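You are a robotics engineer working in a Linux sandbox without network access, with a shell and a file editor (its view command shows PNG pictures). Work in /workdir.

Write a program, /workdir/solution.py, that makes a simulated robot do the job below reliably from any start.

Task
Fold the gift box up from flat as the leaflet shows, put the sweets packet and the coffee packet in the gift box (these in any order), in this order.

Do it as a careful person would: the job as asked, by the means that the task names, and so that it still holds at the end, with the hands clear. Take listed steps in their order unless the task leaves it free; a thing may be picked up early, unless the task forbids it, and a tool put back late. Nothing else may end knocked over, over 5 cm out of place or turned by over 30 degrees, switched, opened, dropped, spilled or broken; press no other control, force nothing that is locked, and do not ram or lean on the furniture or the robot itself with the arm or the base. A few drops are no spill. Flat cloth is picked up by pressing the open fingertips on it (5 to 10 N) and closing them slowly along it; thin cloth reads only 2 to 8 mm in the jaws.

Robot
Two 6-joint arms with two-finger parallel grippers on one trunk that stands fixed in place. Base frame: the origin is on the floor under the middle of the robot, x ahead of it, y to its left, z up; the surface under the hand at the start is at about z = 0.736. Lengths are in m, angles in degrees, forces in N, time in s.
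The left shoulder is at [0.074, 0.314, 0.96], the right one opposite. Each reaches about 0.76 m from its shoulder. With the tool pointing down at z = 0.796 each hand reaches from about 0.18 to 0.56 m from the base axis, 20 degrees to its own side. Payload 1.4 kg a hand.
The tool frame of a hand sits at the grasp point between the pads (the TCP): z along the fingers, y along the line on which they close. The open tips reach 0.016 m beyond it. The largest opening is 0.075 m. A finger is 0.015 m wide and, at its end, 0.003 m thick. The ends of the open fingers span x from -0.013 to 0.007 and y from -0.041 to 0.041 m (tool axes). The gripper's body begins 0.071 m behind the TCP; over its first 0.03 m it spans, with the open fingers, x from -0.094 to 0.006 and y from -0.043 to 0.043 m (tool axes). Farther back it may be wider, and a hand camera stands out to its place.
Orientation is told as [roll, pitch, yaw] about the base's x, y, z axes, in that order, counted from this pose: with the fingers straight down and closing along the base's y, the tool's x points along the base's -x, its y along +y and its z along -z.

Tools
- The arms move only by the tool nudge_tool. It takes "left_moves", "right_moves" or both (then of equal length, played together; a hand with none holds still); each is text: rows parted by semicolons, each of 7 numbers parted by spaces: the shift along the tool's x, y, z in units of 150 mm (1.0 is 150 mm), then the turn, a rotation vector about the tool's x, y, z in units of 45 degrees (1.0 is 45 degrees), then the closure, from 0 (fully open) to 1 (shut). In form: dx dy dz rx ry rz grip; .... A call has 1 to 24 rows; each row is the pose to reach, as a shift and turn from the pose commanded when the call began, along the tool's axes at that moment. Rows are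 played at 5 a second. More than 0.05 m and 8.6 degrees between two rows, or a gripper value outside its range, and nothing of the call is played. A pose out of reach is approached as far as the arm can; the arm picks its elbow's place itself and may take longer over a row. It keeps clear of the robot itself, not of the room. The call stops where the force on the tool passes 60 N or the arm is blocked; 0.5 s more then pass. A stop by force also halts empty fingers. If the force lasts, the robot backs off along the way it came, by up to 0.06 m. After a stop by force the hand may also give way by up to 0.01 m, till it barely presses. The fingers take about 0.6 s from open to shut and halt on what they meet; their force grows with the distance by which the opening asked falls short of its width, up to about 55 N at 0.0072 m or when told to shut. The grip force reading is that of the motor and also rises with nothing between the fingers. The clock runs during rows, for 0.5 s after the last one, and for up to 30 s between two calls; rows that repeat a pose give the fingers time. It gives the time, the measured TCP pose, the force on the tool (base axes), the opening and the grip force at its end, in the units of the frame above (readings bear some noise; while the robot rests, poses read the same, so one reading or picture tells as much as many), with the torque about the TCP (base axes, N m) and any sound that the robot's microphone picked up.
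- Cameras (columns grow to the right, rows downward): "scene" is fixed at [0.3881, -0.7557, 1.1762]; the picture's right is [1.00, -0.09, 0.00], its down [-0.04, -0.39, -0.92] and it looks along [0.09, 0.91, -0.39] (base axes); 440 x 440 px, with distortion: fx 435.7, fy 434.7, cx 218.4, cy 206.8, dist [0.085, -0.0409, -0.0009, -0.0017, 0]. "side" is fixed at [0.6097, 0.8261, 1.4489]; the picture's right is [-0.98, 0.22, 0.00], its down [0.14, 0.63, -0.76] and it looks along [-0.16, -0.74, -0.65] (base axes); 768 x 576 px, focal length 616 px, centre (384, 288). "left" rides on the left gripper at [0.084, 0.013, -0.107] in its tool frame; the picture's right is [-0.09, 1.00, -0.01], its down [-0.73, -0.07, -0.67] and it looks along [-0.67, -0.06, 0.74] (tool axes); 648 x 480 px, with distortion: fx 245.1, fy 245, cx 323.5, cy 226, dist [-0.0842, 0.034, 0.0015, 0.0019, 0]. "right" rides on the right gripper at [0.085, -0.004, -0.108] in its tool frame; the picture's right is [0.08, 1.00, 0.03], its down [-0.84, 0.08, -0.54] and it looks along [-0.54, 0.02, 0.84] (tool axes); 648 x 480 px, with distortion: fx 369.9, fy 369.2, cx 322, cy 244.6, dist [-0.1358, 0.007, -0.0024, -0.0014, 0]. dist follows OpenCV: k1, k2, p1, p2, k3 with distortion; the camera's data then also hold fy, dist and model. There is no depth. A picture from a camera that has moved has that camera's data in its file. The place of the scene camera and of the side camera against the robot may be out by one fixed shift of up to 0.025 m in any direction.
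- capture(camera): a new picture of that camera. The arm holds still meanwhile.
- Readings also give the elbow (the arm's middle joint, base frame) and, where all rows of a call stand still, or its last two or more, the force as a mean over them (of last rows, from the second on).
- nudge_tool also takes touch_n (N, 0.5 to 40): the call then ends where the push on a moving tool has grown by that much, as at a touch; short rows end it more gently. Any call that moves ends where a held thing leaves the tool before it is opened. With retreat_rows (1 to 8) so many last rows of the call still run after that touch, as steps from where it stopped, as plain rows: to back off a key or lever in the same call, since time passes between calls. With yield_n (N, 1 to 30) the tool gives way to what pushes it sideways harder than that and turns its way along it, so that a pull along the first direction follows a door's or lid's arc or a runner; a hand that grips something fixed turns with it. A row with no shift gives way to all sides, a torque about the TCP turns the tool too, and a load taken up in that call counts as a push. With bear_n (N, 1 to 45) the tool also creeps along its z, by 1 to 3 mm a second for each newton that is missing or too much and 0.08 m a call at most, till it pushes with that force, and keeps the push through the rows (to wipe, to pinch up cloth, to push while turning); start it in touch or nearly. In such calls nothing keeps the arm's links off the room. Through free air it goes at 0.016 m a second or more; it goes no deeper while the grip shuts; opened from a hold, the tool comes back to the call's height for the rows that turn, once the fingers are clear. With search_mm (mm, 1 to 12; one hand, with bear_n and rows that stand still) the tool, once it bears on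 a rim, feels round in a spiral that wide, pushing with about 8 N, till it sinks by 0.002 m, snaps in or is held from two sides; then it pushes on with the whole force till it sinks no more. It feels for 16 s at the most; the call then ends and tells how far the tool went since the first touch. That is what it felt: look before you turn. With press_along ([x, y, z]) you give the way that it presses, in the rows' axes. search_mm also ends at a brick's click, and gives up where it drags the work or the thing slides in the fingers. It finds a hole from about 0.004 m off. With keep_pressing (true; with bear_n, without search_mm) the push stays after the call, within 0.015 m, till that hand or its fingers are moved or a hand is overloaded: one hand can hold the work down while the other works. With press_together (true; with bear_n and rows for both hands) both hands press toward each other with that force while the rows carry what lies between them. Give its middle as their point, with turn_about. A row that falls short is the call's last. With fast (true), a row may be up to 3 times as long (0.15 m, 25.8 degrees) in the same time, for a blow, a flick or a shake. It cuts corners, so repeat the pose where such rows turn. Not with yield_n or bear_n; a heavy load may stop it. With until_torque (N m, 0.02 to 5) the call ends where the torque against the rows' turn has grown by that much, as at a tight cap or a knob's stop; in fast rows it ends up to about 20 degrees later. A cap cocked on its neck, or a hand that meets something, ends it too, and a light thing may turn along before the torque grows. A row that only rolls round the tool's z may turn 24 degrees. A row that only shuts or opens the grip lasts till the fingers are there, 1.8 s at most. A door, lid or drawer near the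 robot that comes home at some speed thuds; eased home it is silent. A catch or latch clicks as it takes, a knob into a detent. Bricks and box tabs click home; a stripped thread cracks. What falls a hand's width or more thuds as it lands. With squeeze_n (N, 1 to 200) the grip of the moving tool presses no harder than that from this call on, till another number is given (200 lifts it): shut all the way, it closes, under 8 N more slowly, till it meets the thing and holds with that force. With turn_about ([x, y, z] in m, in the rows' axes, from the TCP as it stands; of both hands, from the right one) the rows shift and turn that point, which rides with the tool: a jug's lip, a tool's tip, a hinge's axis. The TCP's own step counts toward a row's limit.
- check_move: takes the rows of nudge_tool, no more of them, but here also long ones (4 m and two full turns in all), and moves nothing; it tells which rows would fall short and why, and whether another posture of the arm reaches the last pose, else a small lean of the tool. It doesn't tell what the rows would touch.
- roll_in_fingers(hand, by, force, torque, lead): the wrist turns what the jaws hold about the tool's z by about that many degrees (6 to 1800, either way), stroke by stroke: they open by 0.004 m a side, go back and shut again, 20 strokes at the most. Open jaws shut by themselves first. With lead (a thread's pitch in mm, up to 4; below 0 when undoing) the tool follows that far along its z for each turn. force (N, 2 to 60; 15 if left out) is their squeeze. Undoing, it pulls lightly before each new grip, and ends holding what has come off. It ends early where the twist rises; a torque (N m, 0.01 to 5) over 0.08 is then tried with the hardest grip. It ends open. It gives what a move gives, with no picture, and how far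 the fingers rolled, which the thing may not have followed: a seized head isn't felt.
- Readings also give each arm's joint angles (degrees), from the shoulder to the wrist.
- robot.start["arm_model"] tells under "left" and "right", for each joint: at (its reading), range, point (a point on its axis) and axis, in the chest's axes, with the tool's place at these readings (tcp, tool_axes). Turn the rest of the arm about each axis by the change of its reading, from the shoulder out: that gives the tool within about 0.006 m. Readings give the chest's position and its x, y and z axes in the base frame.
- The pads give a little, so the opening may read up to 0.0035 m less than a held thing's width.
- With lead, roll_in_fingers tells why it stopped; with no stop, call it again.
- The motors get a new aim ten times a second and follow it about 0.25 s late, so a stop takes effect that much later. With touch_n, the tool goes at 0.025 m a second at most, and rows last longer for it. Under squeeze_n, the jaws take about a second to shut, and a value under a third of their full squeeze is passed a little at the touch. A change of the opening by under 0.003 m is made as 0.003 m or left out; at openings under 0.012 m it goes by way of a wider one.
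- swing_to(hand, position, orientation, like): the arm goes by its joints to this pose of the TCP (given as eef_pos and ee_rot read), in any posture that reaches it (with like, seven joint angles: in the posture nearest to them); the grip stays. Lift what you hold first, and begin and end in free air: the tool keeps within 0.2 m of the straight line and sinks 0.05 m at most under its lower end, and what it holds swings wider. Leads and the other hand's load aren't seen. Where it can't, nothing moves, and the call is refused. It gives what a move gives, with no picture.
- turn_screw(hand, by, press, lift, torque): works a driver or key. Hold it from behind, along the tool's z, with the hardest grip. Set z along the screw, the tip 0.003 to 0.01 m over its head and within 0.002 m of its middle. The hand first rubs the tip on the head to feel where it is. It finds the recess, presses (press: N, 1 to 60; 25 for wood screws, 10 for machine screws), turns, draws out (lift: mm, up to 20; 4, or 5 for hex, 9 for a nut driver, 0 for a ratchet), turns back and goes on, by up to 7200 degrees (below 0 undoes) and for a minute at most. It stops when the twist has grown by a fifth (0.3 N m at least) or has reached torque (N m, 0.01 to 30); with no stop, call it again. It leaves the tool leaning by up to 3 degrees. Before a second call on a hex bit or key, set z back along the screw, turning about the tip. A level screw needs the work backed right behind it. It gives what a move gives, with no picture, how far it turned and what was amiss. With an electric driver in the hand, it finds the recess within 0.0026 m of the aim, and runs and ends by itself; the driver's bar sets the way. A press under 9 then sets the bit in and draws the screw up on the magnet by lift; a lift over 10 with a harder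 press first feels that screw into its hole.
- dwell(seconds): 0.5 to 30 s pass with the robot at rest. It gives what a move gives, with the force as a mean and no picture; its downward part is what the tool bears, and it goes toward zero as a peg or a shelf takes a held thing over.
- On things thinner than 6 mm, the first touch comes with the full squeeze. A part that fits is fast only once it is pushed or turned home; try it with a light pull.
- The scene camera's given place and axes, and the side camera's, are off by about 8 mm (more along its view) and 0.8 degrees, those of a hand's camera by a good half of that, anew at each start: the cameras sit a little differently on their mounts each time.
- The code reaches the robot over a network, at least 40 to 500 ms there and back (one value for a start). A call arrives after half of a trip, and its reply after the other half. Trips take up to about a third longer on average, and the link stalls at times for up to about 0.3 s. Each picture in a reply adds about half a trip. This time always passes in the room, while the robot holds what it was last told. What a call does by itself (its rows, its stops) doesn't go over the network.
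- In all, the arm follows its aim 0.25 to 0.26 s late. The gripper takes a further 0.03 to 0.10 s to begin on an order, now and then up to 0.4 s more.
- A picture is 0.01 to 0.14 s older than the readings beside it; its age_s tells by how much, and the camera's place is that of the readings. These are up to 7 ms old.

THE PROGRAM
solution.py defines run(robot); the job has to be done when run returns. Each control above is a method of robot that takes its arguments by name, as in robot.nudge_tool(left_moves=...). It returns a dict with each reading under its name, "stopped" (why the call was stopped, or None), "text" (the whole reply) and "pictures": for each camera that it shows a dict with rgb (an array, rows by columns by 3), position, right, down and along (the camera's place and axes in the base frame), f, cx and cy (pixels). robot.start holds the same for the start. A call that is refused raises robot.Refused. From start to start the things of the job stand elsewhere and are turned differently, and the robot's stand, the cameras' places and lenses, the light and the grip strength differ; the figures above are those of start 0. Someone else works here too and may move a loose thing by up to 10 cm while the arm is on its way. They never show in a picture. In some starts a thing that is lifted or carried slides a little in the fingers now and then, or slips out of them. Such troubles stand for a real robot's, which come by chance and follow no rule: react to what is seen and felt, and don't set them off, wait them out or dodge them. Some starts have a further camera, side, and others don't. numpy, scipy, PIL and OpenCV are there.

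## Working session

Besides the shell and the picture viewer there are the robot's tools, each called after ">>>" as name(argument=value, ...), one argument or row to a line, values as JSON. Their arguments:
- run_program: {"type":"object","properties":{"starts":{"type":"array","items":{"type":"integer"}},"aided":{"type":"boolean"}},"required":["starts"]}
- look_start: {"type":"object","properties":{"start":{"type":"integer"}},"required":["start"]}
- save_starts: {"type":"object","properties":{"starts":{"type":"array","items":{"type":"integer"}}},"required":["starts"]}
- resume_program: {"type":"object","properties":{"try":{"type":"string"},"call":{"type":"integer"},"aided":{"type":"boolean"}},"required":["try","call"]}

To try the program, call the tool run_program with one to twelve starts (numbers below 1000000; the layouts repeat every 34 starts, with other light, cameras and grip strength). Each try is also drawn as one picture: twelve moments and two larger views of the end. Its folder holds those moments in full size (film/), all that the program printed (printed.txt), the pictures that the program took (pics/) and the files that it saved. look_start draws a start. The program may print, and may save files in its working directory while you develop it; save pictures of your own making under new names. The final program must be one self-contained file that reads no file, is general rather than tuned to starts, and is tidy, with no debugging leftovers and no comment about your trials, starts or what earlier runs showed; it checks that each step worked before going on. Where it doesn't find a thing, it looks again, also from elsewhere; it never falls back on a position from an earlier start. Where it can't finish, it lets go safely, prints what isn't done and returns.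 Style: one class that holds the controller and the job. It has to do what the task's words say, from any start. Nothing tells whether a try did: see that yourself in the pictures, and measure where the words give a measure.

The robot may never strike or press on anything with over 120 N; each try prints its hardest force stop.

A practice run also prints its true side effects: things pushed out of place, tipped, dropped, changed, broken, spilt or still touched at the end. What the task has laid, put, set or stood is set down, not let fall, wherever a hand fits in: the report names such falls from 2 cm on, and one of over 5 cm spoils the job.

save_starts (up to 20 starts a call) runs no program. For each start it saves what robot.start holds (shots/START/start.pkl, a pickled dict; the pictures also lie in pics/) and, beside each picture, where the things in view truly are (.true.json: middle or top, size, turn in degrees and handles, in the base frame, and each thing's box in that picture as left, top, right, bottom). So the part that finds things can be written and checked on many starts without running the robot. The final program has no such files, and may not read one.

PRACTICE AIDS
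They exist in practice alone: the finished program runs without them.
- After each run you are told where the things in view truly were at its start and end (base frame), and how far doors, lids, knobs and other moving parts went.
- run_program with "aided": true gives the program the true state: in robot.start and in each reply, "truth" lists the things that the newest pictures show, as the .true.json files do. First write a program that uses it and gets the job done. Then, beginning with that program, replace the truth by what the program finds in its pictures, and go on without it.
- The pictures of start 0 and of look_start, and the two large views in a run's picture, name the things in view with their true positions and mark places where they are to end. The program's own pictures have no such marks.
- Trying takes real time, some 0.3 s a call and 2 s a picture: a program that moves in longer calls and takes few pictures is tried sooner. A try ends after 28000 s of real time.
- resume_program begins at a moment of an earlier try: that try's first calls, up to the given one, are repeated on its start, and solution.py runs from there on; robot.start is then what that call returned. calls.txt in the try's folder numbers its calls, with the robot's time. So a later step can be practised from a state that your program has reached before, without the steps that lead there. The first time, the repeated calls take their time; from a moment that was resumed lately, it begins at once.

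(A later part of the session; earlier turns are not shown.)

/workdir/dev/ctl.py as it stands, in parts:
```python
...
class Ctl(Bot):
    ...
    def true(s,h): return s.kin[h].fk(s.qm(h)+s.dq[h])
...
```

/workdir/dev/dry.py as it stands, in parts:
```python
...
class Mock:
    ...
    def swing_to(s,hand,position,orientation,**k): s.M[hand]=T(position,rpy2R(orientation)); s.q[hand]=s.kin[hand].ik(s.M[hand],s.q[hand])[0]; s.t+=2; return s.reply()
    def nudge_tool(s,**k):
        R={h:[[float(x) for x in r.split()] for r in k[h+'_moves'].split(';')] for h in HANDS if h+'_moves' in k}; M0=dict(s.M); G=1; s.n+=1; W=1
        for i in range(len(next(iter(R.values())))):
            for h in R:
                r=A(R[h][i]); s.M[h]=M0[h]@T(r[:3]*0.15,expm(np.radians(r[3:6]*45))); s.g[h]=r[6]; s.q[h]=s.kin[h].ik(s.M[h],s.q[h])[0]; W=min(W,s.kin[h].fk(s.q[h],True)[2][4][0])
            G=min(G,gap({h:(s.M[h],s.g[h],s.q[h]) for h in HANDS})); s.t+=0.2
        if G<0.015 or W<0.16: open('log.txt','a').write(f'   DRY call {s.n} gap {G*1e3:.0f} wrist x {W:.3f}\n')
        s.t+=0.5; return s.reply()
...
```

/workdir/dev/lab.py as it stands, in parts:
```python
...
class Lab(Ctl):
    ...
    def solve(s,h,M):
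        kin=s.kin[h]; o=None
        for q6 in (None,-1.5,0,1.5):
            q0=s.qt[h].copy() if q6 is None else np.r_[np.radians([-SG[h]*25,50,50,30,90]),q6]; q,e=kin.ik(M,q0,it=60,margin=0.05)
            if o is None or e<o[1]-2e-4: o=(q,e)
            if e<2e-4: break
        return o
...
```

View /workdir/tmp/m.png

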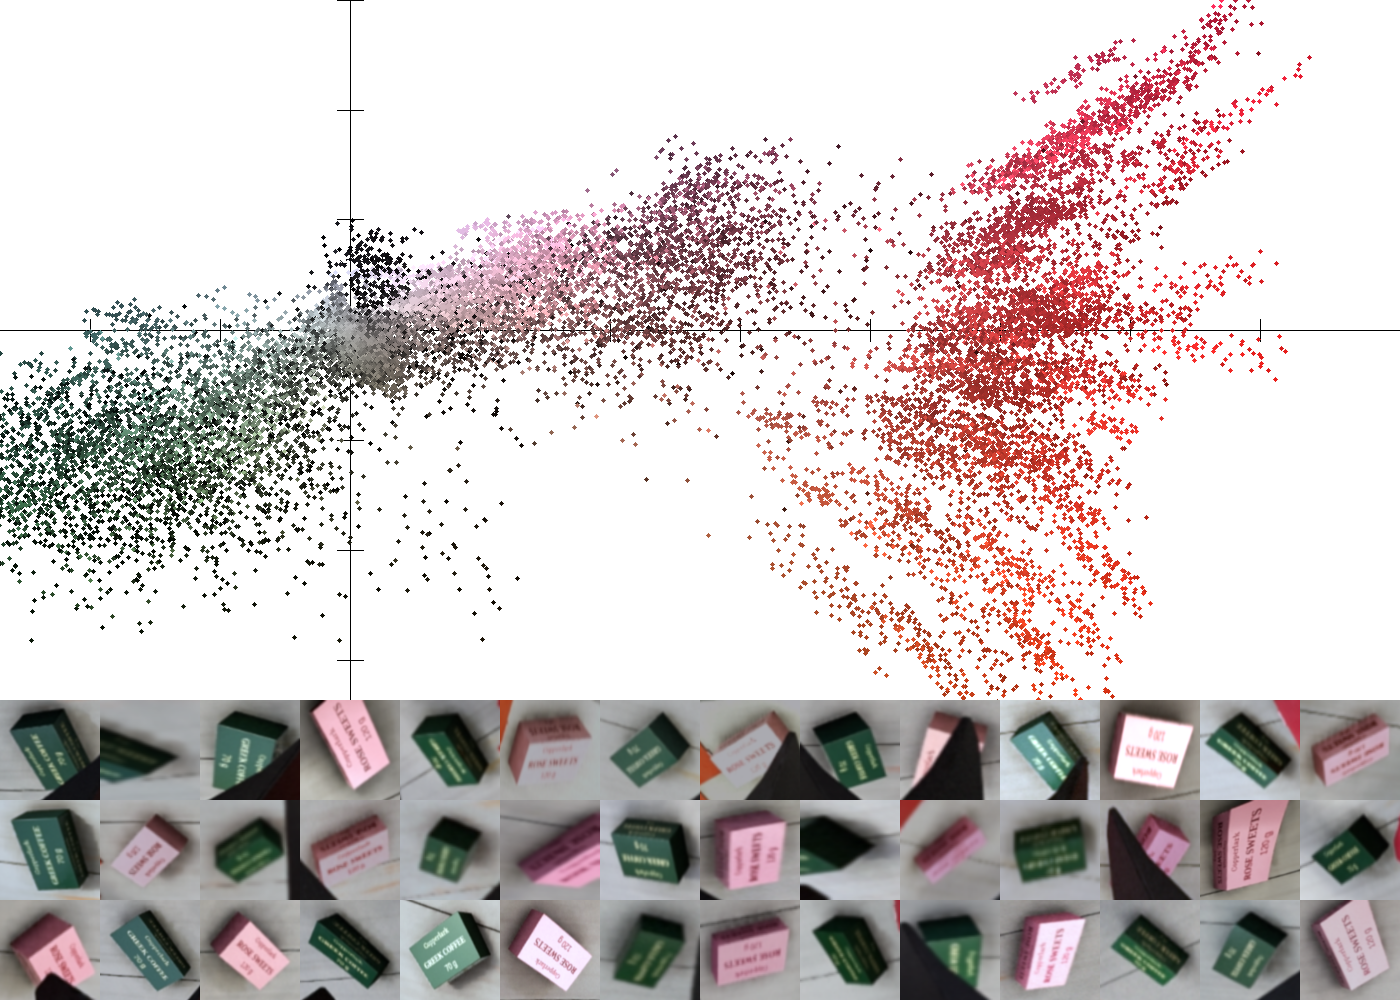

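View /workdir/start0/pics/000_side.png

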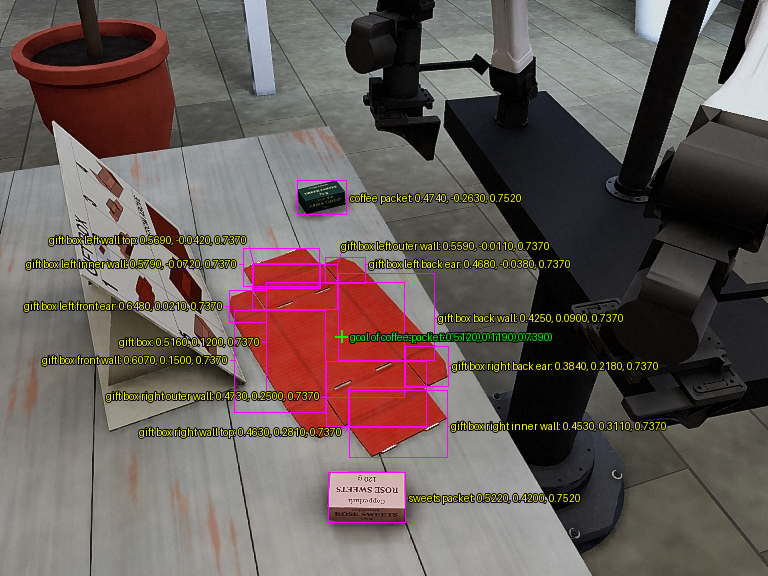

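```bash
mkdir -p /workdir/src && cd /workdir && df -h . | tail -1 && cat > src/a_base.py <<'EOF'
"""Folds the flat gift box up and puts the sweets packet and the coffee packet into it.

Lengths are in mm, angles in degrees and forces in N. The box frame lies on the table under the
middle of the box's floor: x runs across the box away from the robot, y along it to the left.
A side (of the box, and the hand that works there) is LEFT or RIGHT, a long wall is NEAR or FAR.
"""
from itertools import product
from types import SimpleNamespace

import cv2
import numpy as np
from scipy.spatial.transform import Rotation

LEFT, RIGHT = SIDES = 1, -1
NEAR, FAR = WALLS = -1, 1
SIDE_NAME = {LEFT: "left", RIGHT: "right"}
WALL_NAME = {NEAR: "near", FAR: "far"}
X, Y, Z = np.eye(3)
RAD = np.pi / 180

# The arms: what each joint yields to a load, and how far it trails its aim by friction.
MOVING_JOINTS = [0, 1, 3, 4, 5, 6]
STIFFNESS = np.array([80, 80, 80, 20, 10, 10]) * 1000 * RAD ** 2
TRAIL_UP = np.array([0.42, 1.0, 0.95, 1.3, 1.22, 1.0])
TRAIL_DOWN = -np.array([0.42, 1.65, 1.05, 1.5, 1.25, 1.1])
OPEN = 75
TIP = 16 * Z
TIP_CORNERS = np.array([(5.5, -39.5, 14.5), (5.5, 39.5, 14.5)])
TABLE_HEIGHT = 736

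# The blank: where its creases lie, and how far its flaps reach.
CARD = 3
WALL_CREASE, WALL_HEIGHT = 66.5, 58.5
EAR_CREASE = 104.8
END_CREASE, END_HEIGHT, END_TOP = 108.3, 58, 6.7

PACKETS = {"sweets": (95, 50, 30), "coffee": (86, 48, 34)}


def sin(angle):
    return np.sin(angle * RAD)


def cos(angle):
    return np.cos(angle * RAD)


def tan(angle):
    return np.tan(angle * RAD)


def length(vectors):
    return np.linalg.norm(vectors, axis=-1)


def unit(vectors):
    return vectors / (length(vectors)[..., None] + 1e-12)


def rot(vector):
    """The matrix of a turn about a vector, by as many degrees as it is long."""
    return cv2.Rodrigues(np.asarray(vector, float) * RAD)[0]


def rot_vector(turn):
    return Rotation.from_matrix(turn).as_rotvec(degrees=True)


def pose(place, turn=np.eye(3)):
    frame = np.eye(4)
    frame[:3, :3], frame[:3, 3] = turn, place
    return frame


def pose_from_axes(metres, axes):
    left, _, right = np.linalg.svd(np.transpose(axes))
    return pose(np.multiply(metres, 1000), left @ right)


def inverse(frame):
    return pose(-frame[:3, :3].T @ frame[:3, 3], frame[:3, :3].T)


def carry(frame, points):
    return np.asarray(points) @ frame[:3, :3].T + frame[:3, 3]


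def hinged(point, vector):
    """The motion of a turn about a line through a point."""
    turn = rot(vector)
    return pose(point - turn @ point, turn)


def difference(first, second):
    """Shift and turn from one pose to another, in the axes of the first."""
    change = inverse(first) @ second
    return change[:3, 3], rot_vector(change[:3, :3])


def between(first, second, share):
    shift, turn = difference(first, second)
    return first @ pose(shift * share, rot(turn * share))


def slide_twists(axes):
    return np.hstack([axes, np.zeros_like(axes)])


def turn_twists(points, axes):
    return np.hstack([np.cross(points, axes), axes]) * RAD


def wrenches(points, forces):
    """Forces at points, in the form whose product with a twist is the work done along it."""
    return np.hstack([forces, np.cross(points, forces)])


def facing(yaw, pitch=0):
    """A tool orientation: fingers down, then pitched away from the hand's camera."""
    return rot(yaw * Z) @ rot(-pitch * Y) @ np.diag([-1.0, 1, -1])


def across(side, pitch=20):
    """The orientation in which a hand's jaws close across the box, its camera on its own side."""
    return facing(-side * 90, pitch)


def fingertip(finger, opening):
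    return TIP + finger * opening / 2 * Y


def key(place, turn, opening=None, force=(0, 0, 0), point=TIP):
    """A way point: a point of the tool at a place, where it pushes with a force."""
    return SimpleNamespace(pose=pose(place - turn @ point, turn), opening=opening,
                           force=np.array(force, float), point=point)


def changed(original, **changes):
    return SimpleNamespace(**{**vars(original), **changes})


def raised(way_point, height, **changes):
    """A way point moved straight up, without its push."""
    return changed(way_point, pose=pose(height * Z) @ way_point.pose, force=0 * Z, **changes)


def blank_panels():
    """The panels of the flat blank, each with its outline and the crease to its parent."""
    panels = {}

    def add(name, parent, point, axis, outline, mirror):
        corners = cv2.convexHull(np.float32(outline) * np.float32(mirror))[:, 0]
        panels[name] = SimpleNamespace(
            parent=parent, point=point + CARD / 2 * Z, axis=axis,
            corners=np.c_[corners, np.full(len(corners), CARD / 2)],
            creases=panels[parent].creases + [name] if parent else [])

    def strip(start, end, half_width, end_half_width):
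        return [(-half_width, start), (half_width, start), (end_half_width, end), (-end_half_width, end)]

    add("floor", None, 0 * Z, Z, strip(-END_CREASE, END_CREASE, WALL_CREASE, WALL_CREASE), (1, 1))
    for wall in WALLS:
        outline = list(product((WALL_CREASE, WALL_CREASE + WALL_HEIGHT), (-105.5, 105.5)))
        add(("wall", wall), "floor", wall * WALL_CREASE * X, -wall * Y, outline, (wall, 1))
        for side in SIDES:
            outline = [(70, 105), (123, 105), (120.5, 144), (107, 168), (70, 168)]
            add(("ear", wall, side), ("wall", wall), side * EAR_CREASE * Y, side * X, outline, (wall, side))
    for side in SIDES:
        parent, start = "floor", END_CREASE
        for part, size, widths in (("outer", END_HEIGHT, (67.5, 67.5)), ("top", END_TOP, (64, 64)),
                                   ("inner", 57.5, (64, 61.5))):
            add((part, side), parent, side * start * Y, side * X, strip(start, start + size, *widths), (1, side))
            parent, start = (part, side), start + size
    return panels


def rim_points(panels, spacing=7):
    """Points along the rims of all panels, with their directions and whether the card is cut there."""
    rows = []
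    for index, (name, panel) in enumerate(panels.items()):
        creases = [other for other in panels.values() if other is panel or other.parent == name]
        for start, end in zip(panel.corners, np.roll(panel.corners, -1, axis=0)):
            count = int(length(end - start) / spacing)
            cut = all(length(np.cross((start + end) / 2 - crease.point, crease.axis)) > 2 for crease in creases)
            rows += [(start + (end - start) * (i + 0.5) / count, unit(end - start), index, cut)
                     for i in range(count)]
    place, along, panel, cut = map(np.array, zip(*rows))
    return SimpleNamespace(place=place, along=along, panel=panel, cut=cut)


def estimate_layout(panels):
    """Where each estimated quantity lies in the state vector, and how uncertain it is at first."""
    spreads = {"box": [100, 100, 30], "table": [8]}
    spreads.update({name: [0.3] for name, panel in panels.items() if panel.parent})
    for side in SIDES:
        spreads["mount", side] = [4] * 3 + [0.45] * 3
        spreads["offsets", side] = [1, 1, 1, 2, 2, 2]
        spreads["play", side] = [0.12, 0.12, 0.15, 0.3, 0.3, 0.3]
    for camera in ("scene", "side"):
        spreads["mount", camera] = [16] * 3 + [0.8] * 3
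    ends = np.cumsum([len(spread) for spread in spreads.values()])
    slots = {name: np.arange(end - len(spread), end) for (name, spread), end in zip(spreads.items(), ends)}
    return slots, np.concatenate(list(spreads.values()))


PANELS = blank_panels()
RIM = rim_points(PANELS)
SLOT, FIRST_SPREAD = estimate_layout(PANELS)


def project(view, camera, points):
    """The pixels of points for a camera frame; points out of the lens's field land far outside."""
    x, y, depth = np.moveaxis(carry(inverse(camera), points), -1, 0)
    x, y = x / np.maximum(depth, 1), y / np.maximum(depth, 1)
    k1, k2, p1, p2, k3 = view.distortion
    r2 = x * x + y * y
    gain = 1 + k1 * r2 + k2 * r2 ** 2 + k3 * r2 ** 3
    bent = np.stack([x * gain + 2 * p1 * x * y + p2 * (r2 + 2 * x * x),
                     y * gain + 2 * p2 * x * y + p1 * (r2 + 2 * y * y)], axis=-1)
    in_field = (depth > 10) & (r2 < 3.5) & (1 + 3 * k1 * r2 + 5 * k2 * r2 ** 2 > 0.15)
    return np.where(in_field[..., None], view.centre + view.focal * bent, -1000)


def sample(image, pixels):
    """The values of an image on a two-dimensional array of pixels; zero outside it."""
    return cv2.remap(np.asarray(image, np.float32), pixels.astype(np.float32), None, cv2.INTER_LINEAR)


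def disc(radius):
    return cv2.getStructuringElement(cv2.MORPH_ELLIPSE, (2 * int(radius) + 1,) * 2)


EOF
cat > src/b_arms.py <<'EOF'
class GiftBoxPacker:
    """The controller of both arms, the estimate of what lies where, and the job."""

    def __init__(self, robot):
        self.robot = robot
        self.reading = robot.start
        self.arms = {side: self.describe_arm(side) for side in SIDES}
        self.fixed_cameras = [name for name in ("scene", "side") if name in robot.start["pictures"]]
        self.state = np.zeros(len(FIRST_SPREAD))
        self.state[SLOT["table"]] = TABLE_HEIGHT
        self.covariance = np.diag(FIRST_SPREAD ** 2)
        self.whites = {}
        self.doubts = {}
        self.views = []
        self.packets = {}
        self.table_edge = None
        self.holder = None
        self.clicks = 0
        self.locked = set()
        for side in SIDES:
            self.take_up_reading(side)

    # ---------------------------------------------------------------- kinematics

    def describe_arm(self, side):
        model = self.robot.start["arm_model"][SIDE_NAME[side]]
        picture = self.robot.start["pictures"][SIDE_NAME[side]]
        chest = np.array(self.robot.start["chest position"])
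        angles, limits, points, axes = (np.array(model[name], float)[MOVING_JOINTS]
                                        for name in ("at", "range", "point", "axis"))
        camera = pose_from_axes(picture["position"], [picture[name] for name in ("right", "down", "along")])
        return SimpleNamespace(angles=angles, limits=limits.T, points=(points + chest) * 1000, axes=unit(axes),
                               tool=pose_from_axes(model["tcp"] + chest, model["tool_axes"]),
                               camera=inverse(self.read_pose(side)) @ camera,
                               bias=np.zeros(6), trail=np.zeros(6), opening=OPEN)

    def forward(self, side, joints):
        """The tool pose at these joint angles, and the twist of each joint."""
        arm = self.arms[side]
        frame, points, axes = np.eye(4), [], []
        for point, axis, angle in zip(arm.points, arm.axes, joints - arm.angles):
            points.append(carry(frame, point))
            axes.append(frame[:3, :3] @ axis)
            frame = frame @ hinged(point, axis * angle)
        return frame @ arm.tool, turn_twists(points, axes)

    def backward(self, side, goal, joints, margin=3):
        """The joint angles near the given ones that come closest to a pose, and by how much they miss."""
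        low, high = self.arms[side].limits + np.outer((1, -1), (1, 1, 4, 1, 1, 1)) * margin
        joints = np.clip(joints, low, high)
        for _ in range(40):
            tool, twists = self.forward(side, joints)
            error = np.r_[goal[:3, 3] - tool[:3, 3], rot_vector(goal[:3, :3] @ tool[:3, :3].T)]
            slope = np.hstack([twists[:, :3] + np.cross(twists[:, 3:], tool[:3, 3]), twists[:, 3:] / RAD])
            damping = 5e-4 * (1 + length(error) ** 1.5) * np.eye(6)
            step = np.linalg.solve(slope @ slope.T + damping, slope @ error)
            slope[(joints <= low) & (step < 0) | (joints >= high) & (step > 0)] = 0
            step = np.linalg.solve(slope @ slope.T + damping, slope @ error)
            if np.abs(step).max() < 0.002:
                break
            joints = np.clip(joints + step * min(1, 23 / np.abs(step).max()), low, high)
        return joints, length(error)

    def posture(self, side, goal):
        """Like backward, from the postures in which the arm works over the table."""
        options = []
        for wrist in (0, -90, 90):
            options.append(self.backward(side, goal, np.array([-side * 25, 50, 50, 30, 90, wrist])))
            if options[-1][1] < 0.2:
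                break
        return min(options, key=lambda option: option[1])

    def reaches(self, side, *way_points):
        return all(self.posture(side, way_point.pose)[1] < 1 for way_point in way_points)

    def leaning(self, side, turn, places, point=TIP):
        """An orientation, leant outward by as little as lets the hand reach all these places."""
        outward = unit((places[0] - self.arms[side].points[0]) * (1, 1, 0))
        for lean in range(0, 61, 6):
            leant = rot(lean * np.cross(outward, Z)) @ turn
            if self.reaches(side, *(key(place + 12 * outward, leant, point=point) for place in places)):
                return leant
        raise RuntimeError(f"the {SIDE_NAME[side]} hand does not reach that far")

    def read(self, side, quantity):
        return np.array(self.reading[f"{SIDE_NAME[side]}_{quantity}"], float)

    def read_pose(self, side):
        turn = Rotation.from_euler("xyz", self.read(side, "ee_rot"), degrees=True).as_matrix()
        return pose(self.read(side, "eef_pos") * 1000, turn @ facing(0))

    def read_joints(self, side):
        return self.backward(side, self.read_pose(side), self.read(side, "joint angles")[MOVING_JOINTS], 0)[0]

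    def width(self, side):
        return float(self.read(side, "width")) * 1000

    def offsets(self, side):
        """What has to be added to an arm's joint readings to give the true angles."""
        return self.state[SLOT["offsets", side]]

    def tool(self, side):
        """Where the tool truly is."""
        return self.forward(side, self.read_joints(side) + self.offsets(side))[0]

    def aim(self, side, **changes):
        """The way point that a hand was last sent to."""
        arm = self.arms[side]
        last = SimpleNamespace(pose=self.forward(side, arm.goal + self.offsets(side))[0],
                               opening=arm.opening, force=arm.force, point=arm.point)
        return changed(last, **changes)

    def lag(self, side):
        return carry(self.aim(side).pose, TIP) - carry(self.tool(side), TIP)

    # ---------------------------------------------------------------- motion

    def take_up_reading(self, side):
        """Goes on from where an arm is, when it is not known how far its last order was played."""
        arm = self.arms[side]
        arm.goal = self.read_joints(side)
        arm.motors = arm.goal + arm.bias + 0.7 * arm.trail
        arm.push, arm.force, arm.point = np.zeros(6), 0 * Z, TIP

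    def plan(self, side, way_points):
        """Motor aims that lead the joints by their friction and by what the wanted push bends them."""
        arm = changed(self.arms[side])
        reached = self.read_joints(side) + arm.push
        arm.trail = np.clip(arm.motors - arm.bias - reached, TRAIL_DOWN, TRAIL_UP)
        orders = [self.aim(side, pose=self.forward(side, arm.motors)[0])]
        for way_point in way_points:
            joints, miss = self.backward(side, way_point.pose, arm.goal + self.offsets(side))
            if miss > 20:
                raise RuntimeError(f"a pose is out of the {SIDE_NAME[side]} arm's reach")
            tool, twists = self.forward(side, joints)
            arm.goal = joints - self.offsets(side)
            arm.opening, arm.force, arm.point = way_point.opening, way_point.force, way_point.point
            arm.push = twists @ wrenches(carry(tool, arm.point), arm.force) / STIFFNESS
            travel = arm.goal + arm.push - reached
            moving = np.abs(travel) > 0.08
            arm.trail = np.where(moving, np.where(travel > 0, TRAIL_UP, TRAIL_DOWN), arm.trail)
            reached = reached + travel * moving
            arm.motors = np.clip(arm.goal + arm.push + arm.trail + arm.bias, *(arm.limits + [[0.6], [-0.6]]))
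            orders.append(changed(way_point, pose=self.forward(side, arm.motors)[0]))
        return arm, orders

    @staticmethod
    def subdivide(paths, step, turn_step, force_step):
        """Cuts the legs of both hands' paths into equally many short pieces."""
        pieces = {side: [] for side in paths}
        for leg in range(max(map(len, paths.values())) - 1):
            legs = {side: (path + path[-1:] * (leg + 2))[leg:leg + 2] for side, path in paths.items()}
            count = max(np.max(length([*difference(start.pose, end.pose), end.force - start.force])
                               / (step, turn_step, force_step)) for start, end in legs.values())
            for (side, (start, end)), share in product(legs.items(), np.linspace(0, 1, int(count) + 2)[1:]):
                pieces[side].append(SimpleNamespace(
                    pose=between(start.pose, end.pose, share),
                    **{name: (1 - share) * getattr(start, name) + share * getattr(end, name)
                       for name in ("opening", "force", "point")}))
        return pieces

    def move_both(self, paths, step=25, turn_step=6, force_step=4, hold=0, free=False, **options):
        """Leads the hands through their way points; a free move teaches what the joints fall short by."""
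        whole = {side: [self.aim(side)] for side in paths}
        for side, path in paths.items():
            for way_point in path:
                kept = way_point.opening is None
                whole[side].append(changed(way_point, opening=whole[side][-1].opening) if kept else way_point)
        before = {side: self.read_joints(side) for side in paths}
        plans = {side: self.plan(side, pieces)
                 for side, pieces in self.subdivide(whole, step, turn_step, force_step).items()}
        self.arms.update({side: arm for side, (arm, _) in plans.items()})
        self.play({side: orders + orders[-1:] * hold for side, (_, orders) in plans.items()}, options)
        for side in paths if free else ():
            arm, joints = self.arms[side], self.read_joints(side)
            arm.bias = arm.bias + 0.7 * np.clip(arm.goal - joints, -1.7, 1.7) * (np.abs(joints - before[side]) > 0.3)

    def play(self, orders, options):
        """Sends motor aims to the robot, the first of each hand being the one that it holds now."""
        rows = {side: orders[side][:1] + pieces for side, pieces in self.subdivide(orders, 48, 8.3, np.inf).items()}
        for first in range(0, max(map(len, rows.values())) - 1, 24):
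            moves = {}
            for side, path in rows.items():
                lines = []
                for row in path[first + 1:first + 25]:
                    shift, turn = difference(path[first].pose, row.pose)
                    numbers = *(shift / 150), *(turn / 45), np.clip(1 - row.opening / OPEN, 0, 1)
                    lines.append(" ".join(f"{number:.5f}" for number in numbers))
                moves[f"{SIDE_NAME[side]}_moves"] = "; ".join(lines)
            try:
                self.reading = self.robot.nudge_tool(**moves, **options)
                text = self.reading["text"]
                self.clicks += text.partition("heard:")[2].partition("\n")[0].count("click")
                trouble = self.reading["stopped"] or "out of reach" in text and "a move fell short"
            except self.robot.Refused as refusal:
                trouble = f"a move was refused: {refusal}"
            if trouble:
                for side in rows:
                    self.take_up_reading(side)
                raise RuntimeError(trouble)

    def move(self, side, *way_points, **options):
        self.move_both({side: way_points}, **options)

    def travel(self, goals):
        """Through free air: the fingertips go straight, the wrists turn as their joints allow."""
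        paths = {}
        for side, goal in goals.items():
            joints = self.arms[side].goal + self.offsets(side), self.posture(side, goal.pose)[0]
            tips = carry(self.aim(side).pose, TIP), carry(goal.pose, TIP)
            paths[side] = [key(tip, self.forward(side, angles)[0][:3, :3], goal.opening)
                           for tip, angles in zip(np.linspace(*tips, 6)[1:-1], np.linspace(*joints, 6)[1:-1])]
            paths[side].append(goal)
        self.move_both(paths, step=40, turn_step=8, hold=1)

    def grip(self, side, opening, hold=2, **options):
        self.move(side, self.aim(side, opening=opening), hold=hold, **options)

    def rise(self, side, height, **changes):
        """Takes the fingertips straight up to a height over the table, if they are lower."""
        missing = self.table() + height - carry(self.aim(side).pose, TIP)[2]
        self.move(side, raised(self.aim(side), max(missing, 0), **changes))

    def synchronise(self, side):
        """Gives an arm in free air an absolute aim, which the later relative moves count from."""
        arm = self.arms[side]
        joints = self.read_joints(side)
        goal = self.forward(side, joints)[0]
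        angles = Rotation.from_matrix(goal[:3, :3] @ facing(0)).as_euler("xyz", degrees=True)
        try:
            self.reading = self.robot.swing_to(hand=SIDE_NAME[side], position=(goal[:3, 3] / 1000).tolist(),
                                               orientation=angles.tolist())
        except self.robot.Refused:
            return
        arm.goal, arm.motors, arm.bias = joints, joints, np.zeros(6)

EOF
cat runs/040_start4/log.txt | cut -c1-200 | tail -25; head -12 runs/035_start4/calls.txt | cut -c1-150; grep -h "^cal" runs/*/log.txt | cut -c1-160 | tail -12
```

```text
/dev/vda        252G  1.9G   80G   3% /
resumed 469.9 469.9
== 12 prep
[pinched] 481s (0.375,-0.008,88) W[88,89] L[87,87|51,52,63] R[90,90|90,93,86] |r [67,-57,34] lag[1,-2,0] F[7,2,0] w2
[hold] 483s (0.391,-0.001,90) W[88,90] L[87,87|51,52,63] R[90,90|90,93,86] |r [66,-60,31] lag[0,2,3] F[4,2,11] w2
[up] 490s (0.391,-0.001,90) W[88,90] L[88,89|76,52,63] R[90,90|90,93,86] |l [19,119,32] lag[1,-7,8] F[0,2,-4] w60
[deep] 496s (0.391,-0.001,90) W[90,90] L[90,90|88,70,83] R[90,90|90,93,86] |l [20,117,14] lag[0,-3,0] F[-2,-1,6] w36
== 13 exp
[sq6] 499s (0.392,-0.001,89) W[90,89] L[90,90|90,72,108] R[90,90|90,93,86] |l [19,109,15] lag[-1,-4,3] F[3,-3,0] w9
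4.0
[sq10] 503s (0.391,-0.001,90) W[90,89] L[90,90|90,72,108] R[90,90|90,93,86] |l [18,107,16] lag[2,-2,2] F[-6,3,-3] w9
29.1
[sq15] 506s (0.391,-0.001,90) W[90,89] L[90,90|90,72,108] R[90,90|90,93,86] |l [18,107,16] lag[2,-2,2] F[-5,4,-4] w9
29.2
[sq20] 509s (0.391,-0.001,90) W[90,89] L[90,90|90,72,108] R[90,90|90,93,86] |l [18,107,16] lag[2,-2,2] F[-2,2,-3] w9
28.7
[f10] 511s (0.391,-0.001,90) W[90,89] L[90,90|90,72,108] R[90,90|90,93,86] |l [19,108,12] lag[1,-3,4] F[2,-1,13] w9
[f20] 513s (0.391,-0.001,90) W[90,89] L[90,90|90,72,108] R[90,90|90,93,86] |l [17,108,10] lag[3,-3,6] F[2,-1,23] w9
[f30] 515s (0.391,-0.001,90) W[90,89] L[90,90|90,72,108] R[90,90|90,93,86] |l [14,110,5] lag[6,-5,11] F[-1,-1,29] w9
[f40] 516s (0.391,-0.001,90) W[90,89] L[90,90|90,72,108] R[90,90|90,93,86] |l [12,111,2] lag[7,-6,14] F[-2,-1,36] w9
[slow] 524s (0.391,-0.001,90) W[90,89] L[90,90|90,76,103] R[90,90|90,93,86] |l [18,105,13] lag[1,0,1] F[-2,1,5] w15
[open] 525s (0.391,-0.001,89) W[90,89] L[90,90|90,76,103] R[90,90|90,93,86] |l [18,106,13] lag[1,-1,1] F[-7,3,4] w30
1 1.3 s swing_to
2 3.5 s nudge_tool
3 3.6 s capture
4 7.6 s nudge_tool
5 7.7 s capture
6 9.9 s nudge_tool
7 10.0 s capture
8 13.7 s nudge_tool
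9 13.8 s capture
10 16.8 s nudge_tool
11 16.9 s capture
12 18.8 s swing_to
cal right res 0.12 n 148 dq [-0.6  1.2 -1.5  1.9  0.3 -0.5] chg [ 1.5 -5.8 -1.8]
cal right res 0.18 n 129 dq [-1.   1.2 -1.5  1.7  0.2 -1.1] chg [ 2.1 -0.7 -0.1]
cal left res 0.17 n 209 dq [-0.9  1.5 -2.2  3.5  0.4  0.8] chg [ 0.3  8.8 -3.1]
cal right res 0.14 n 169 dq [ 0.1  0.3 -1.   1.2  1.1 -0.6] chg [ 1.  -2.6  2.2]
cal right res 0.09 n 151 dq [ 0.4  0.7 -1.3  1.4  0.7 -1.1] chg [-0.2  2.3 -0.9]
cal left res 0.76 n 168 dq [ 2.2 -1.   1.2 -1.5  4.   5.3] chg [-6.8 -6.3  3.3]
cal right res 0.21 n 176 dq [-0.6  0.8 -1.2  1.1  0.  -0.8] chg [ 2.1 -4.3 -0.8]
cal right res 0.18 n 114 dq [-1.4  1.1 -0.6  1.1 -0.2 -1.9] chg [ 0.8 -7.4 -3.7]
cal right res 0.19 n 81 dq [ -0.5   9.5 -14.7   9.   -0.3  -1.1] chg [ -9.3   3.5 -12.2]
cal left res 0.18 n 141 dq [-1.1  1.9 -3.1  3.7  0.7  0.7] chg [3.2 7.8 1.3]
cal left [-0.8  1.1 -1.1  2.5  0.6  1.1] [ 4.9  7.  -0.8] res [np.float64(2.7), np.float64(5.4), np.float64(2.2), np.float64(0.7), np.float64(3.4)]
cal right [-0.2  0.5 -1.   1.3  0.5 -0.3] [ 2.1  2.3 -7.9] res [np.float64(2.3), np.float64(3.2), np.float64(1.6), np.float64(1.9), np.float64(1.4)]
```

```bash
cd /workdir && sed -i 's/spreads\["play", side\] = .*/spreads["play", side] = [0.2, 0.2, 0.25, 0.5, 0.5, 0.5]/' src/a_base.py && cat > src/c_sight.py <<'EOF'
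    # ---------------------------------------------------------------- the estimate

    def table(self):
        return self.state[SLOT["table"]][0]

    def angle(self, *crease):
        return self.state[SLOT[crease]][0]

    def place(self):
        """The x, y and yaw of the box."""
        return self.state[SLOT["box"]]

    def on_table(self, place):
        return pose((place[0], place[1], self.table()), rot(place[2] * Z))

    def assume(self, name, value, spread):
        """Replaces what is known of a quantity."""
        slot = SLOT[name]
        self.state[slot] = value
        self.covariance[slot] = self.covariance[:, slot] = 0
        self.covariance[slot, slot] = np.square(spread)

    def doubt(self, creases, likely, possible):
        """Notes that some creases have been worked on: the next look tries all their possible angles."""
        self.doubts[tuple(creases)] = possible
        for crease, angle in zip(creases, likely):
            self.assume(crease, angle, 30)

    def panel_frames(self):
        """The frame of each panel, and the twists by which the estimated quantities move it."""
        box = self.on_table(self.place())
        twists = np.zeros((len(self.state), 6))
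        twists[SLOT["box"]] = slide_twists(X), slide_twists(Y), turn_twists(box[:3, 3], Z)
        twists[SLOT["table"]] = slide_twists(Z)
        found = {"floor": (box, twists)}
        for name, panel in list(PANELS.items())[1:]:
            frame, twists = found[panel.parent][0], found[panel.parent][1].copy()
            twists[SLOT[name]] = turn_twists(carry(frame, panel.point), frame[:3, :3] @ panel.axis)
            found[name] = frame @ hinged(panel.point, panel.axis * self.angle(*name)), twists
        return [np.array(part) for part in zip(*found.values())]

    def camera(self, view):
        """The true frame of a view's camera, and the twists by which the estimated quantities move it."""
        frame, twists = view.frame, np.zeros((len(self.state), 6))
        if view.name in SIDES:
            joints = view.joints + self.offsets(view.name) + self.state[SLOT["play", view.name]]
            tool, joint_twists = self.forward(view.name, joints)
            frame = tool @ self.arms[view.name].camera
            twists[SLOT["offsets", view.name]] = twists[SLOT["play", view.name]] = joint_twists
        shift, turn = self.state[SLOT["mount", view.name]].reshape(2, 3)
        frame = frame @ pose(shift, rot(turn))
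        axes = frame[:3, :3].T
        twists[SLOT["mount", view.name]] = *slide_twists(axes), *turn_twists(frame[:3, 3], axes)
        return frame, twists

    def update(self, prior, findings, reach):
        """One robust least-squares step from the prior state; gives the covariance that goes with it."""
        slopes, errors, spreads = (np.concatenate([getattr(finding, name) for finding in findings])
                                   for name in ("slopes", "errors", "spreads"))
        weighted = slopes.T / (spreads ** 2 * (1 + (errors / (reach / 4 + spreads / 4)) ** 2))
        known = np.linalg.inv(self.covariance)
        covariance = np.linalg.inv(known + weighted @ slopes)
        self.state += covariance @ (weighted @ errors - known @ (self.state - prior))
        return (covariance + covariance.T) / 2

    # ---------------------------------------------------------------- pictures

    def capture(self, name):
        camera = SIDE_NAME.get(name, name)
        return self.view(name, self.robot.capture(camera=camera)["pictures"][camera])

    def view(self, name, picture):
        """The lens and place of a picture, and maps of its colours relative to the grey of the table."""
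        view = SimpleNamespace(
            name=name, tips=None, distortion=picture.get("dist", np.zeros(5)),
            focal=np.array([picture["f"], picture.get("fy", picture["f"])]),
            centre=np.array([picture["cx"], picture["cy"]]),
            frame=pose_from_axes(picture["position"], [picture[axis] for axis in ("right", "down", "along")]))
        if name in SIDES:
            tool = view.frame @ inverse(self.arms[name].camera)
            view.joints = self.backward(name, tool, self.read_joints(name), 0)[0]
        rgb = cv2.GaussianBlur(np.float32(picture["rgb"]), (0, 0), 0.7)
        grid = np.array([list(product(range(300, 600, 10), range(-450, 450, 10), [self.table()]))])
        greys = sample(rgb, project(view, self.camera(view)[0], grid))[0]
        greys = greys[(greys[:, 0] < 1.35 * greys[:, 1]) & (greys[:, 1] > 45)]
        if len(greys) > 60:
            self.whites[name] = np.median(greys[greys[:, 1] > 0.6 * np.percentile(greys[:, 1], 80)], axis=0)
        red, green, blue = np.moveaxis(rgb / self.whites.get(name, 150), -1, 0)
        view.light = np.maximum(red, green)
        view.chroma = red - green
        redness = view.chroma / (red + green + 0.12)
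        blueness = (blue - green) / (blue + green + 0.12)
        lit = view.light > 0.3

        def evidence(mask):
            return np.float32(np.where(mask, 1, -1 * lit))

        def patches(mask):
            return cv2.morphologyEx(np.uint8(mask), cv2.MORPH_CLOSE, disc(2))

        view.colours = {"box": evidence(redness > 0.29),
                        "sweets": evidence(patches((redness > 0.055) & (redness < 0.36) & (blueness > -0.25 * redness))),
                        "coffee": evidence(patches((redness < -0.055) & (blueness < 0.04)))}
        around = disc(4 if name in SIDES else 2)
        closed = cv2.morphologyEx(redness, cv2.MORPH_CLOSE, around)
        brighter = cv2.morphologyEx(green, cv2.MORPH_TOPHAT, around) / (green + 0.05)
        view.cuts = np.minimum((closed - redness) / (np.abs(closed) + 0.05), brighter) * (closed > 0.29)
        return view

    def find_fingertips(self, view):
        """The pixels of the two dark, open fingertips in a hand's picture."""
        mount = self.arms[view.name].camera
        size = int(view.focal[0] * 0.14)
        tips = []
        for left, top in np.int32(project(view, mount, TIP_CORNERS) - size):
            window = view.light[max(top, 0):top + 3 * size, max(left, 0):left + 2 * size]
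            if window.shape != (3 * size, 2 * size):
                return None
            dark, bright = np.percentile(window[2 * size:], 15), np.percentile(window[:size // 2], 30)
            mask = cv2.morphologyEx(np.uint8(window < (dark + bright) / 2), cv2.MORPH_OPEN, np.ones((3, 3)))
            count, labels, stats, _ = cv2.connectedComponentsWithStats(mask)
            if count < 2 or bright < dark + 0.25:
                return None
            rows, columns = np.nonzero(labels == 1 + stats[1:, cv2.CC_STAT_AREA].argmax())
            if rows.min() < 3:
                return None
            tips.append((left + columns[rows <= rows.min() + 2].mean(), top + rows.min() - 0.5))
        return np.array(tips)

    @staticmethod
    def point_finding(view, camera, points, pixels, twists, spread):
        """How far some points lie from the pixels at which they were seen."""
        shown = project(view, camera, points)
        slopes = np.stack([project(view, camera, points + axis) - shown for axis in (X, Y, Z)], -1).reshape(-1, 3)
        good = (length(slopes) > 0) & (length(slopes) < 100) & (pixels.ravel() > -1000)
        return SimpleNamespace(slopes=(wrenches(np.repeat(points, 2, axis=0), unit(slopes)) @ twists.T)[good],
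                               errors=(pixels - shown).ravel()[good] / length(slopes[good]),
                               spreads=np.full(good.sum(), spread))

    def fingertip_finding(self, view):
        camera, twists = self.camera(view)
        slot = SLOT["mount", view.name]
        shift, turn = self.state[slot].reshape(2, 3)
        tool = camera @ inverse(self.arms[view.name].camera @ pose(shift, rot(turn)))
        twists[np.setdiff1d(range(len(twists)), slot)] = 0
        return self.point_finding(view, camera, carry(tool, TIP_CORNERS), view.tips, twists, 1.5)

    def edge_finding(self, view, reach, skipped=()):
        """How far the visible rims of the box lie from the picture's edges.

        Against the table a rim shows as a step out of the red, against other card as the light line
        of its cut edge.
        """
        frames, twists = self.panel_frames()
        camera, camera_twists = self.camera(view)
        eye = camera[:3, 3]
        turns = frames[RIM.panel, :3, :3]
        points = np.einsum("nij,nj->ni", turns, RIM.place) + frames[RIM.panel, :3, 3]
        along, normal, sight = np.einsum("nij,nj->ni", turns, RIM.along), turns[:, :, 2], unit(eye - points)
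        front = np.sign(np.sum(normal * sight, axis=1, keepdims=True))
        outward = unit(np.cross(along, sight)) * front
        distance = length(eye - points)
        beside = points + outward * np.maximum(4.5, 3 * distance / view.focal[0])[:, None]
        backed = np.isfinite(self.first_hit(frames, eye, beside))
        cut_shows = RIM.cut & (np.sum(np.cross(along, normal) * sight, axis=1) > 0.3)
        trusted = np.array([not set(panel.creases) & set(skipped) for panel in PANELS.values()])
        used = (self.first_hit(frames, eye, points) > distance - 2.5) & (cut_shows | ~backed) & trusted[RIM.panel]
        points = points + CARD / 2 * normal * front * ~backed[:, None]

        pixels = project(view, camera, points)
        direction = project(view, camera, points + outward) - pixels
        scale = np.clip(length(direction), 0.1, 5)
        span = int(min(2 * reach * scale.max(), 90)) + 3
        steps = np.arange(-span, span + 1) / 2

        def profile(image, shift=0):
            return sample(image, pixels[:, None] + unit(direction)[:, None] * (steps + shift)[:, None])

        colour = view.colours["box"]
        fall = (profile(view.chroma, -1) - profile(view.chroma, 1)) / (np.abs(profile(view.chroma, -3)) + 0.05)
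        fall *= (profile(colour, -3) > 0.5) & (profile(colour, 3) < -0.5)
        share = np.abs(steps) / np.maximum(reach * scale, 1.5)[:, None]
        response = np.where(backed[:, None], profile(view.cuts), fall / 2) * (share <= 1) * (1 - 0.3 * share)
        found = used & (response.max(axis=1) > 0.1)
        in_sight = (np.abs(profile(colour, -3) * profile(colour, 3)) > 0.2)[:, span]
        missed = used & ~found & in_sight
        slopes = np.einsum("nk,nsk->ns", wrenches(points, outward)[found], twists[RIM.panel[found]] - camera_twists)
        return SimpleNamespace(slopes=slopes, errors=(steps[response.argmax(axis=1)] / scale)[found],
                               spreads=3 * np.hypot(0.6 / scale[found], 0.7),
                               found=found.sum(), missed=np.where(backed, 0.3, 1)[missed].sum())

    @staticmethod
    def first_hit(frames, eye, points):
        """How far rays from an eye toward some points go until they meet a panel."""
        nearest, rays = np.full(len(points), np.inf), unit(points - eye)
        for frame, panel in zip(frames, PANELS.values()):
            start, ways = carry(inverse(frame), eye), rays @ frame[:3, :3]
            distance = (CARD / 2 - start[2]) / (ways[:, 2] + 1e-12)
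            inward = np.cross(Z, np.roll(panel.corners, -1, axis=0) - panel.corners)
            inside = ((start + ways * distance[:, None]) @ inward.T >= np.sum(panel.corners * inward, axis=1)).all(1)
            nearest = np.where(inside & (distance > 0), np.minimum(nearest, distance), nearest)
        return nearest

    def match(self, views, colour, solids, guess, span, turn_span, cell=4):
        """The place near a guess at which a thing best covers its colour, and how well (1 for each view)."""
        extent = length(np.vstack(solids)).max()
        size, shifts = int((extent + 120) / cell), int(span / cell)
        steps = np.arange(-size - shifts, size + shifts + 1) * cell
        grid = np.concatenate(np.meshgrid(guess[0] + steps, guess[1] + steps, self.table()), axis=-1)
        cameras = [self.camera(view)[0] for view in views]
        maps = [sample(view.colours[colour], project(view, camera, grid)) for view, camera in zip(views, cameras)]
        best, best_score = guess, -np.inf
        for yaw in guess[2] + np.linspace(-turn_span, turn_span, 2 * int(turn_span * RAD * extent / cell / 3.5) + 3):
            scores = 0
            for camera, evidence in zip(cameras, maps):
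                eye, stencil = camera[:3, 3], np.zeros((2 * size + 1,) * 2, np.float32)
                for solid in solids:
                    rays = carry(self.on_table((*guess[:2], yaw)), solid) - eye
                    shadow = eye + rays * (self.table() - eye[2]) / np.minimum(rays[:, 2:], -20)
                    corners = np.int32(((shadow[:, :2] - guess[:2]) / cell + size) * 16)
                    cv2.fillConvexPoly(stencil, cv2.convexHull(corners), 1, shift=4)
                stencil = 2 * stencil - cv2.dilate(stencil, disc(extent / 7 / cell))
                scores = scores + cv2.matchTemplate(evidence, stencil / np.abs(stencil).sum(), cv2.TM_CCORR)
            _, score, _, cells = cv2.minMaxLoc(scores)
            if score > best_score:
                best, best_score = np.r_[guess[:2] + (np.array(cells) - shifts) * cell, yaw], score
        return best, best_score

    def match_box(self, views, span, turn_span):
        frames = self.panel_frames()[0]
        solids = [carry(inverse(frames[0]) @ frame, panel.corners) for frame, panel in zip(frames, PANELS.values())]
        return self.match(views, "box", solids, self.place(), span, turn_span)

    def locate_box(self, span=120, turn_span=24, aligning=False):
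        """Fits the estimate to the newest views, and tells what share of the box's rims they show.

        While the cameras are still being aligned, each view is first searched by itself.
        """
        for side in SIDES:
            self.assume(("play", side), 0, FIRST_SPREAD[SLOT["play", side]])
        for crease in list(PANELS)[1:]:
            self.covariance[SLOT[crease], SLOT[crease]] += 9 * (self.angle(*crease) > 3)
        self.assume("box", self.match_box(self.views, span, turn_span)[0], (50, 50, 20))
        prior = self.state.copy()

        def refine(reach, skipped=()):
            edges = [self.edge_finding(view, reach, skipped) for view in self.views]
            tips = [self.fingertip_finding(view) for view in self.views if view.tips is not None]
            return self.update(prior, edges + tips, reach)

        def tally(slot=None, angles=None):
            if slot is not None:
                self.state[slot] = angles
            edges = [self.edge_finding(view, 3) for view in self.views]
            return np.sum([(finding.found, finding.missed) for finding in edges], axis=0)

        if aligning:
            self.update(prior, [self.outline_finding(view) for view in self.views], 200)
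            for reach in (24, 18, 14):
                refine(reach)
        for reach in (10, 7):
            refine(reach, sum(self.doubts, ()))
        for creases, possible in self.doubts.items():
            slot = np.concatenate([SLOT[crease] for crease in creases])
            self.state[slot] = prior[slot] = max(possible, key=lambda angles: tally(slot, angles) @ (1, -1))
        self.doubts = {}
        self.covariance = [refine(reach) for reach in (6, 4, 3)][-1]
        found, missed = tally()
        return found / (found + missed + 10)

    def outline_finding(self, view):
        """How far the blank lies from where one view alone shows it."""
        seen, score = self.match_box([view], 100, 10)
        camera, camera_twists = self.camera(view)
        frames, twists = self.panel_frames()
        corners = PANELS["floor"].corners
        return self.point_finding(view, camera, carry(frames[0], corners),
                                  project(view, camera, carry(self.on_table(seen), corners)),
                                  twists[0] - camera_twists, 4 if score > 0.3 else 100)

    def locate_packet(self, name, views, guess, span):
        """Where the views show a packet; None if they do not."""
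        solid = np.array(list(product((-0.5, 0.5), (-0.5, 0.5), (0, 1)))) * PACKETS[name]
        rough = self.match(views, name, [solid], np.array(guess, float), span, 90)[0]
        place, score = self.match(views, name, [solid], rough, 24, 90, cell=2)
        return self.match(views, name, [solid], place, 6, 9, cell=1)[0] if score > 0.3 else None

EOF
cat > dev/build.sh <<'EOF'
#!/bin/bash
cd /workdir; cat src/[a-z]_*.py > dev/prog.py; python3 -c "import ast;ast.parse(open('dev/prog.py').read())"
EOF
chmod +x dev/build.sh; dev/build.sh
cat > tmp/t1.py <<'EOF'
import sys,pickle,json,time; sys.path.insert(0,'/workdir/dev')
from prog import *
np.set_printoptions(suppress=True,linewidth=200)
def truth(n):
    o={}
    for c in('scene','side'):
        for t in json.load(open(f'/workdir/shots/{n}/pics/000_{c}.true.json'))['things']: o[t['name']]=t
    return o
def err(p,t,y0=0):
    if p is None: return None
    d=p-[t['centre'][0]*1e3,t['centre'][1]*1e3,t['yaw']-y0]; d[2]=(d[2]+90)%180-90; return d.round().astype(int).tolist()
if __name__=='__main__':
  for n in range(34):
    S=pickle.load(open(f'/workdir/shots/{n}/start.pkl','rb')); T=truth(n); o=[n]
    for cams in(['scene'],['scene','side']):
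        t0=time.time(); b=GiftBoxPacker(SimpleNamespace(start=S)); b.views=[b.view(c,S['pictures'][c]) for c in cams]
        b.assume('box',(420,0,0),100); q=b.locate_box(260,90,True)
        o+=[f'{q:.2f}',err(b.place(),T['gift box'],90)]+[err(b.locate_packet(k,b.views,(430,s*200,0),340),T[k+' packet']) for k,s in(('sweets',1),('coffee',-1))]+['|']
    print(*o,f'{time.time()-t0:.1f}')
EOF
python3 tmp/t1.py | sed 's/, /,/g'
```

```text
0 0.87 [2,1,1] [0,0,5] [6,-1,-2] | 0.92 [14,0,1] [12,0,4] [16,-1,-2] | 0.8
1 0.80 [9,-15,0] [13,-9,-12] [6,-14,-5] | 0.89 [0,-10,0] [1,-10,-3] [-2,-11,5] | 0.8
2 0.83 [-16,-13,0] [-350,-93,21] [-16,-14,-12] | 0.91 [-9,-17,0] [-260,52,-69] [-8,-20,-6] | 0.8
3 0.85 [10,-7,1] [12,-26,-1] [12,-1,1] | 0.91 [7,-8,0] [9,-11,2] [8,-8,2] | 0.8
4 0.87 [1,-16,0] [2,-17,-4] [3,-13,1] | 0.92 [-2,-11,0] [-1,-13,2] [1,-9,1] | 0.9
5 0.86 [3,11,1] [-1,3,-1] [4,14,1] | 0.92 [1,4,0] [-1,4,2] [1,6,1] | 0.9
6 0.85 [7,-13,1] [7,-18,5] [10,-13,-2] | 0.90 [6,-9,0] [7,-12,2] [2,-8,1] | 0.9
7 0.86 [-1,-6,0] [1,-3,-8] [-1,0,0] | 0.91 [-6,-2,0] [-6,-2,-5] [-4,1,0] | 0.8
8 0.84 [24,1,0] [19,4,3] [28,11,5] | 0.91 [18,9,0] [14,10,0] [25,9,5] | 0.8
9 0.91 [-14,-2,-1] [526,-252,-82] [-18,-3,-2] | 0.95 [-13,4,0] [-14,3,-2] [-14,2,1] | 0.8
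10 0.88 [6,-2,0] [6,-4,-1] [4,-2,0] | 0.90 [2,-6,0] [1,-5,-1] [1,-8,0] | 0.9
11 0.92 [-2,6,0] [-4,-12,-8] [1,11,0] | 0.96 [-5,1,0] [452,-54,15] [-5,1,-10] | 0.9
12 0.85 [-3,10,0] [-4,6,4] [-2,13,1] | 0.90 [-2,1,0] [-4,0,1] [-1,3,1] | 0.9
13 0.85 [1,18,1] [-3,-20,-5] [4,26,6] | 0.90 [-9,0,0] [-11,-2,-2] [-5,2,-1] | 0.9
14 0.92 [12,14,0] [433,46,56] [11,16,0] | 0.95 [-1,1,0] [-2,2,-1] [0,1,0] | 0.9
15 0.91 [0,-18,-1] [6,-20,-1] [-1,-17,1] | 0.95 [7,-3,0] [8,-4,-1] [6,-2,-2] | 0.9
16 0.86 [13,-3,0] [18,-7,1] [9,-15,2] | 0.76 [7,-1,0] [1,0,-2] [4,-12,2] | 0.9
17 0.85 [-13,2,1] [-12,16,2] [-6,3,4] | 0.89 [-5,3,1] [-2,13,2] [-3,3,4] | 1.0
18 0.85 [14,3,0] [9,-1,-3] [17,6,-17] | 0.92 [-3,0,0] [-5,0,0] [-1,1,0] | 1.0
19 0.93 [6,-10,-1] [2,-16,-4] [10,-8,-11] | 0.94 [-8,3,0] [-9,3,-4] [-5,3,-8] | 0.9
20 0.93 [-4,-9,0] [-5,-13,-2] [-2,-9,3] | 0.94 [-2,-6,0] [-1,-7,1] [-1,-8,-1] | 0.9
21 0.89 [25,-3,1] [22,-3,-1] [33,-2,3] | 0.93 [7,-3,0] [7,-4,-1] [11,-2,3] | 0.9
22 0.87 [1,8,0] [4,6,-2] [-1,10,-1] | 0.91 [-3,-1,0] [1,-2,-2] [-5,-1,-1] | 0.9
23 0.82 [-2,12,0] [-3,13,0] [1,11,-2] | 0.90 [0,-3,0] [0,-1,0] [2,-2,-2] | 0.9
24 0.87 [-1,2,0] [-3,-4,-1] [2,2,2] | 0.91 [-1,0,0] [1,3,-1] [0,0,-1] | 0.9
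25 0.81 [17,19,0] [16,18,2] [15,15,-3] | 0.90 [2,9,0] [1,9,2] [1,7,0] | 0.9
26 0.90 [-18,-3,0] [-19,-6,1] [-18,-4,1] | 0.92 [-19,-3,0] [-20,-2,1] [-17,-3,1] | 0.9
27 0.85 [1,1,1] [0,-1,4] [1,5,2] | 0.92 [-2,4,1] [-4,5,4] [0,5,-1] | 0.9
28 0.91 [-21,-5,-1] [-21,-4,1] [-21,-8,5] | 0.95 [-9,-7,-1] [-12,-6,1] [-8,-10,2] | 0.9
29 0.86 [28,-28,1] [25,-26,5] [31,-40,-15] | 0.92 [14,-10,0] [13,-9,2] [14,-17,-12] | 1.0
30 0.87 [-3,-8,0] [-4,-8,3] [0,-6,1] | 0.93 [-1,-6,0] [-1,-2,3] [1,-6,1] | 0.9
31 0.81 [-20,20,1] [-16,15,2] [-28,22,1] | 0.90 [-5,13,0] [-3,13,-1] [-5,10,-2] | 0.9
32 0.87 [4,26,0] [3,20,8] [6,27,-1] | 0.90 [-4,10,0] [-2,9,1] [-3,7,2] | 0.9
33 0.88 [26,5,0] [22,8,1] [29,1,5] | 0.93 [19,3,0] [15,-1,1] [22,2,1] | 0.9
```

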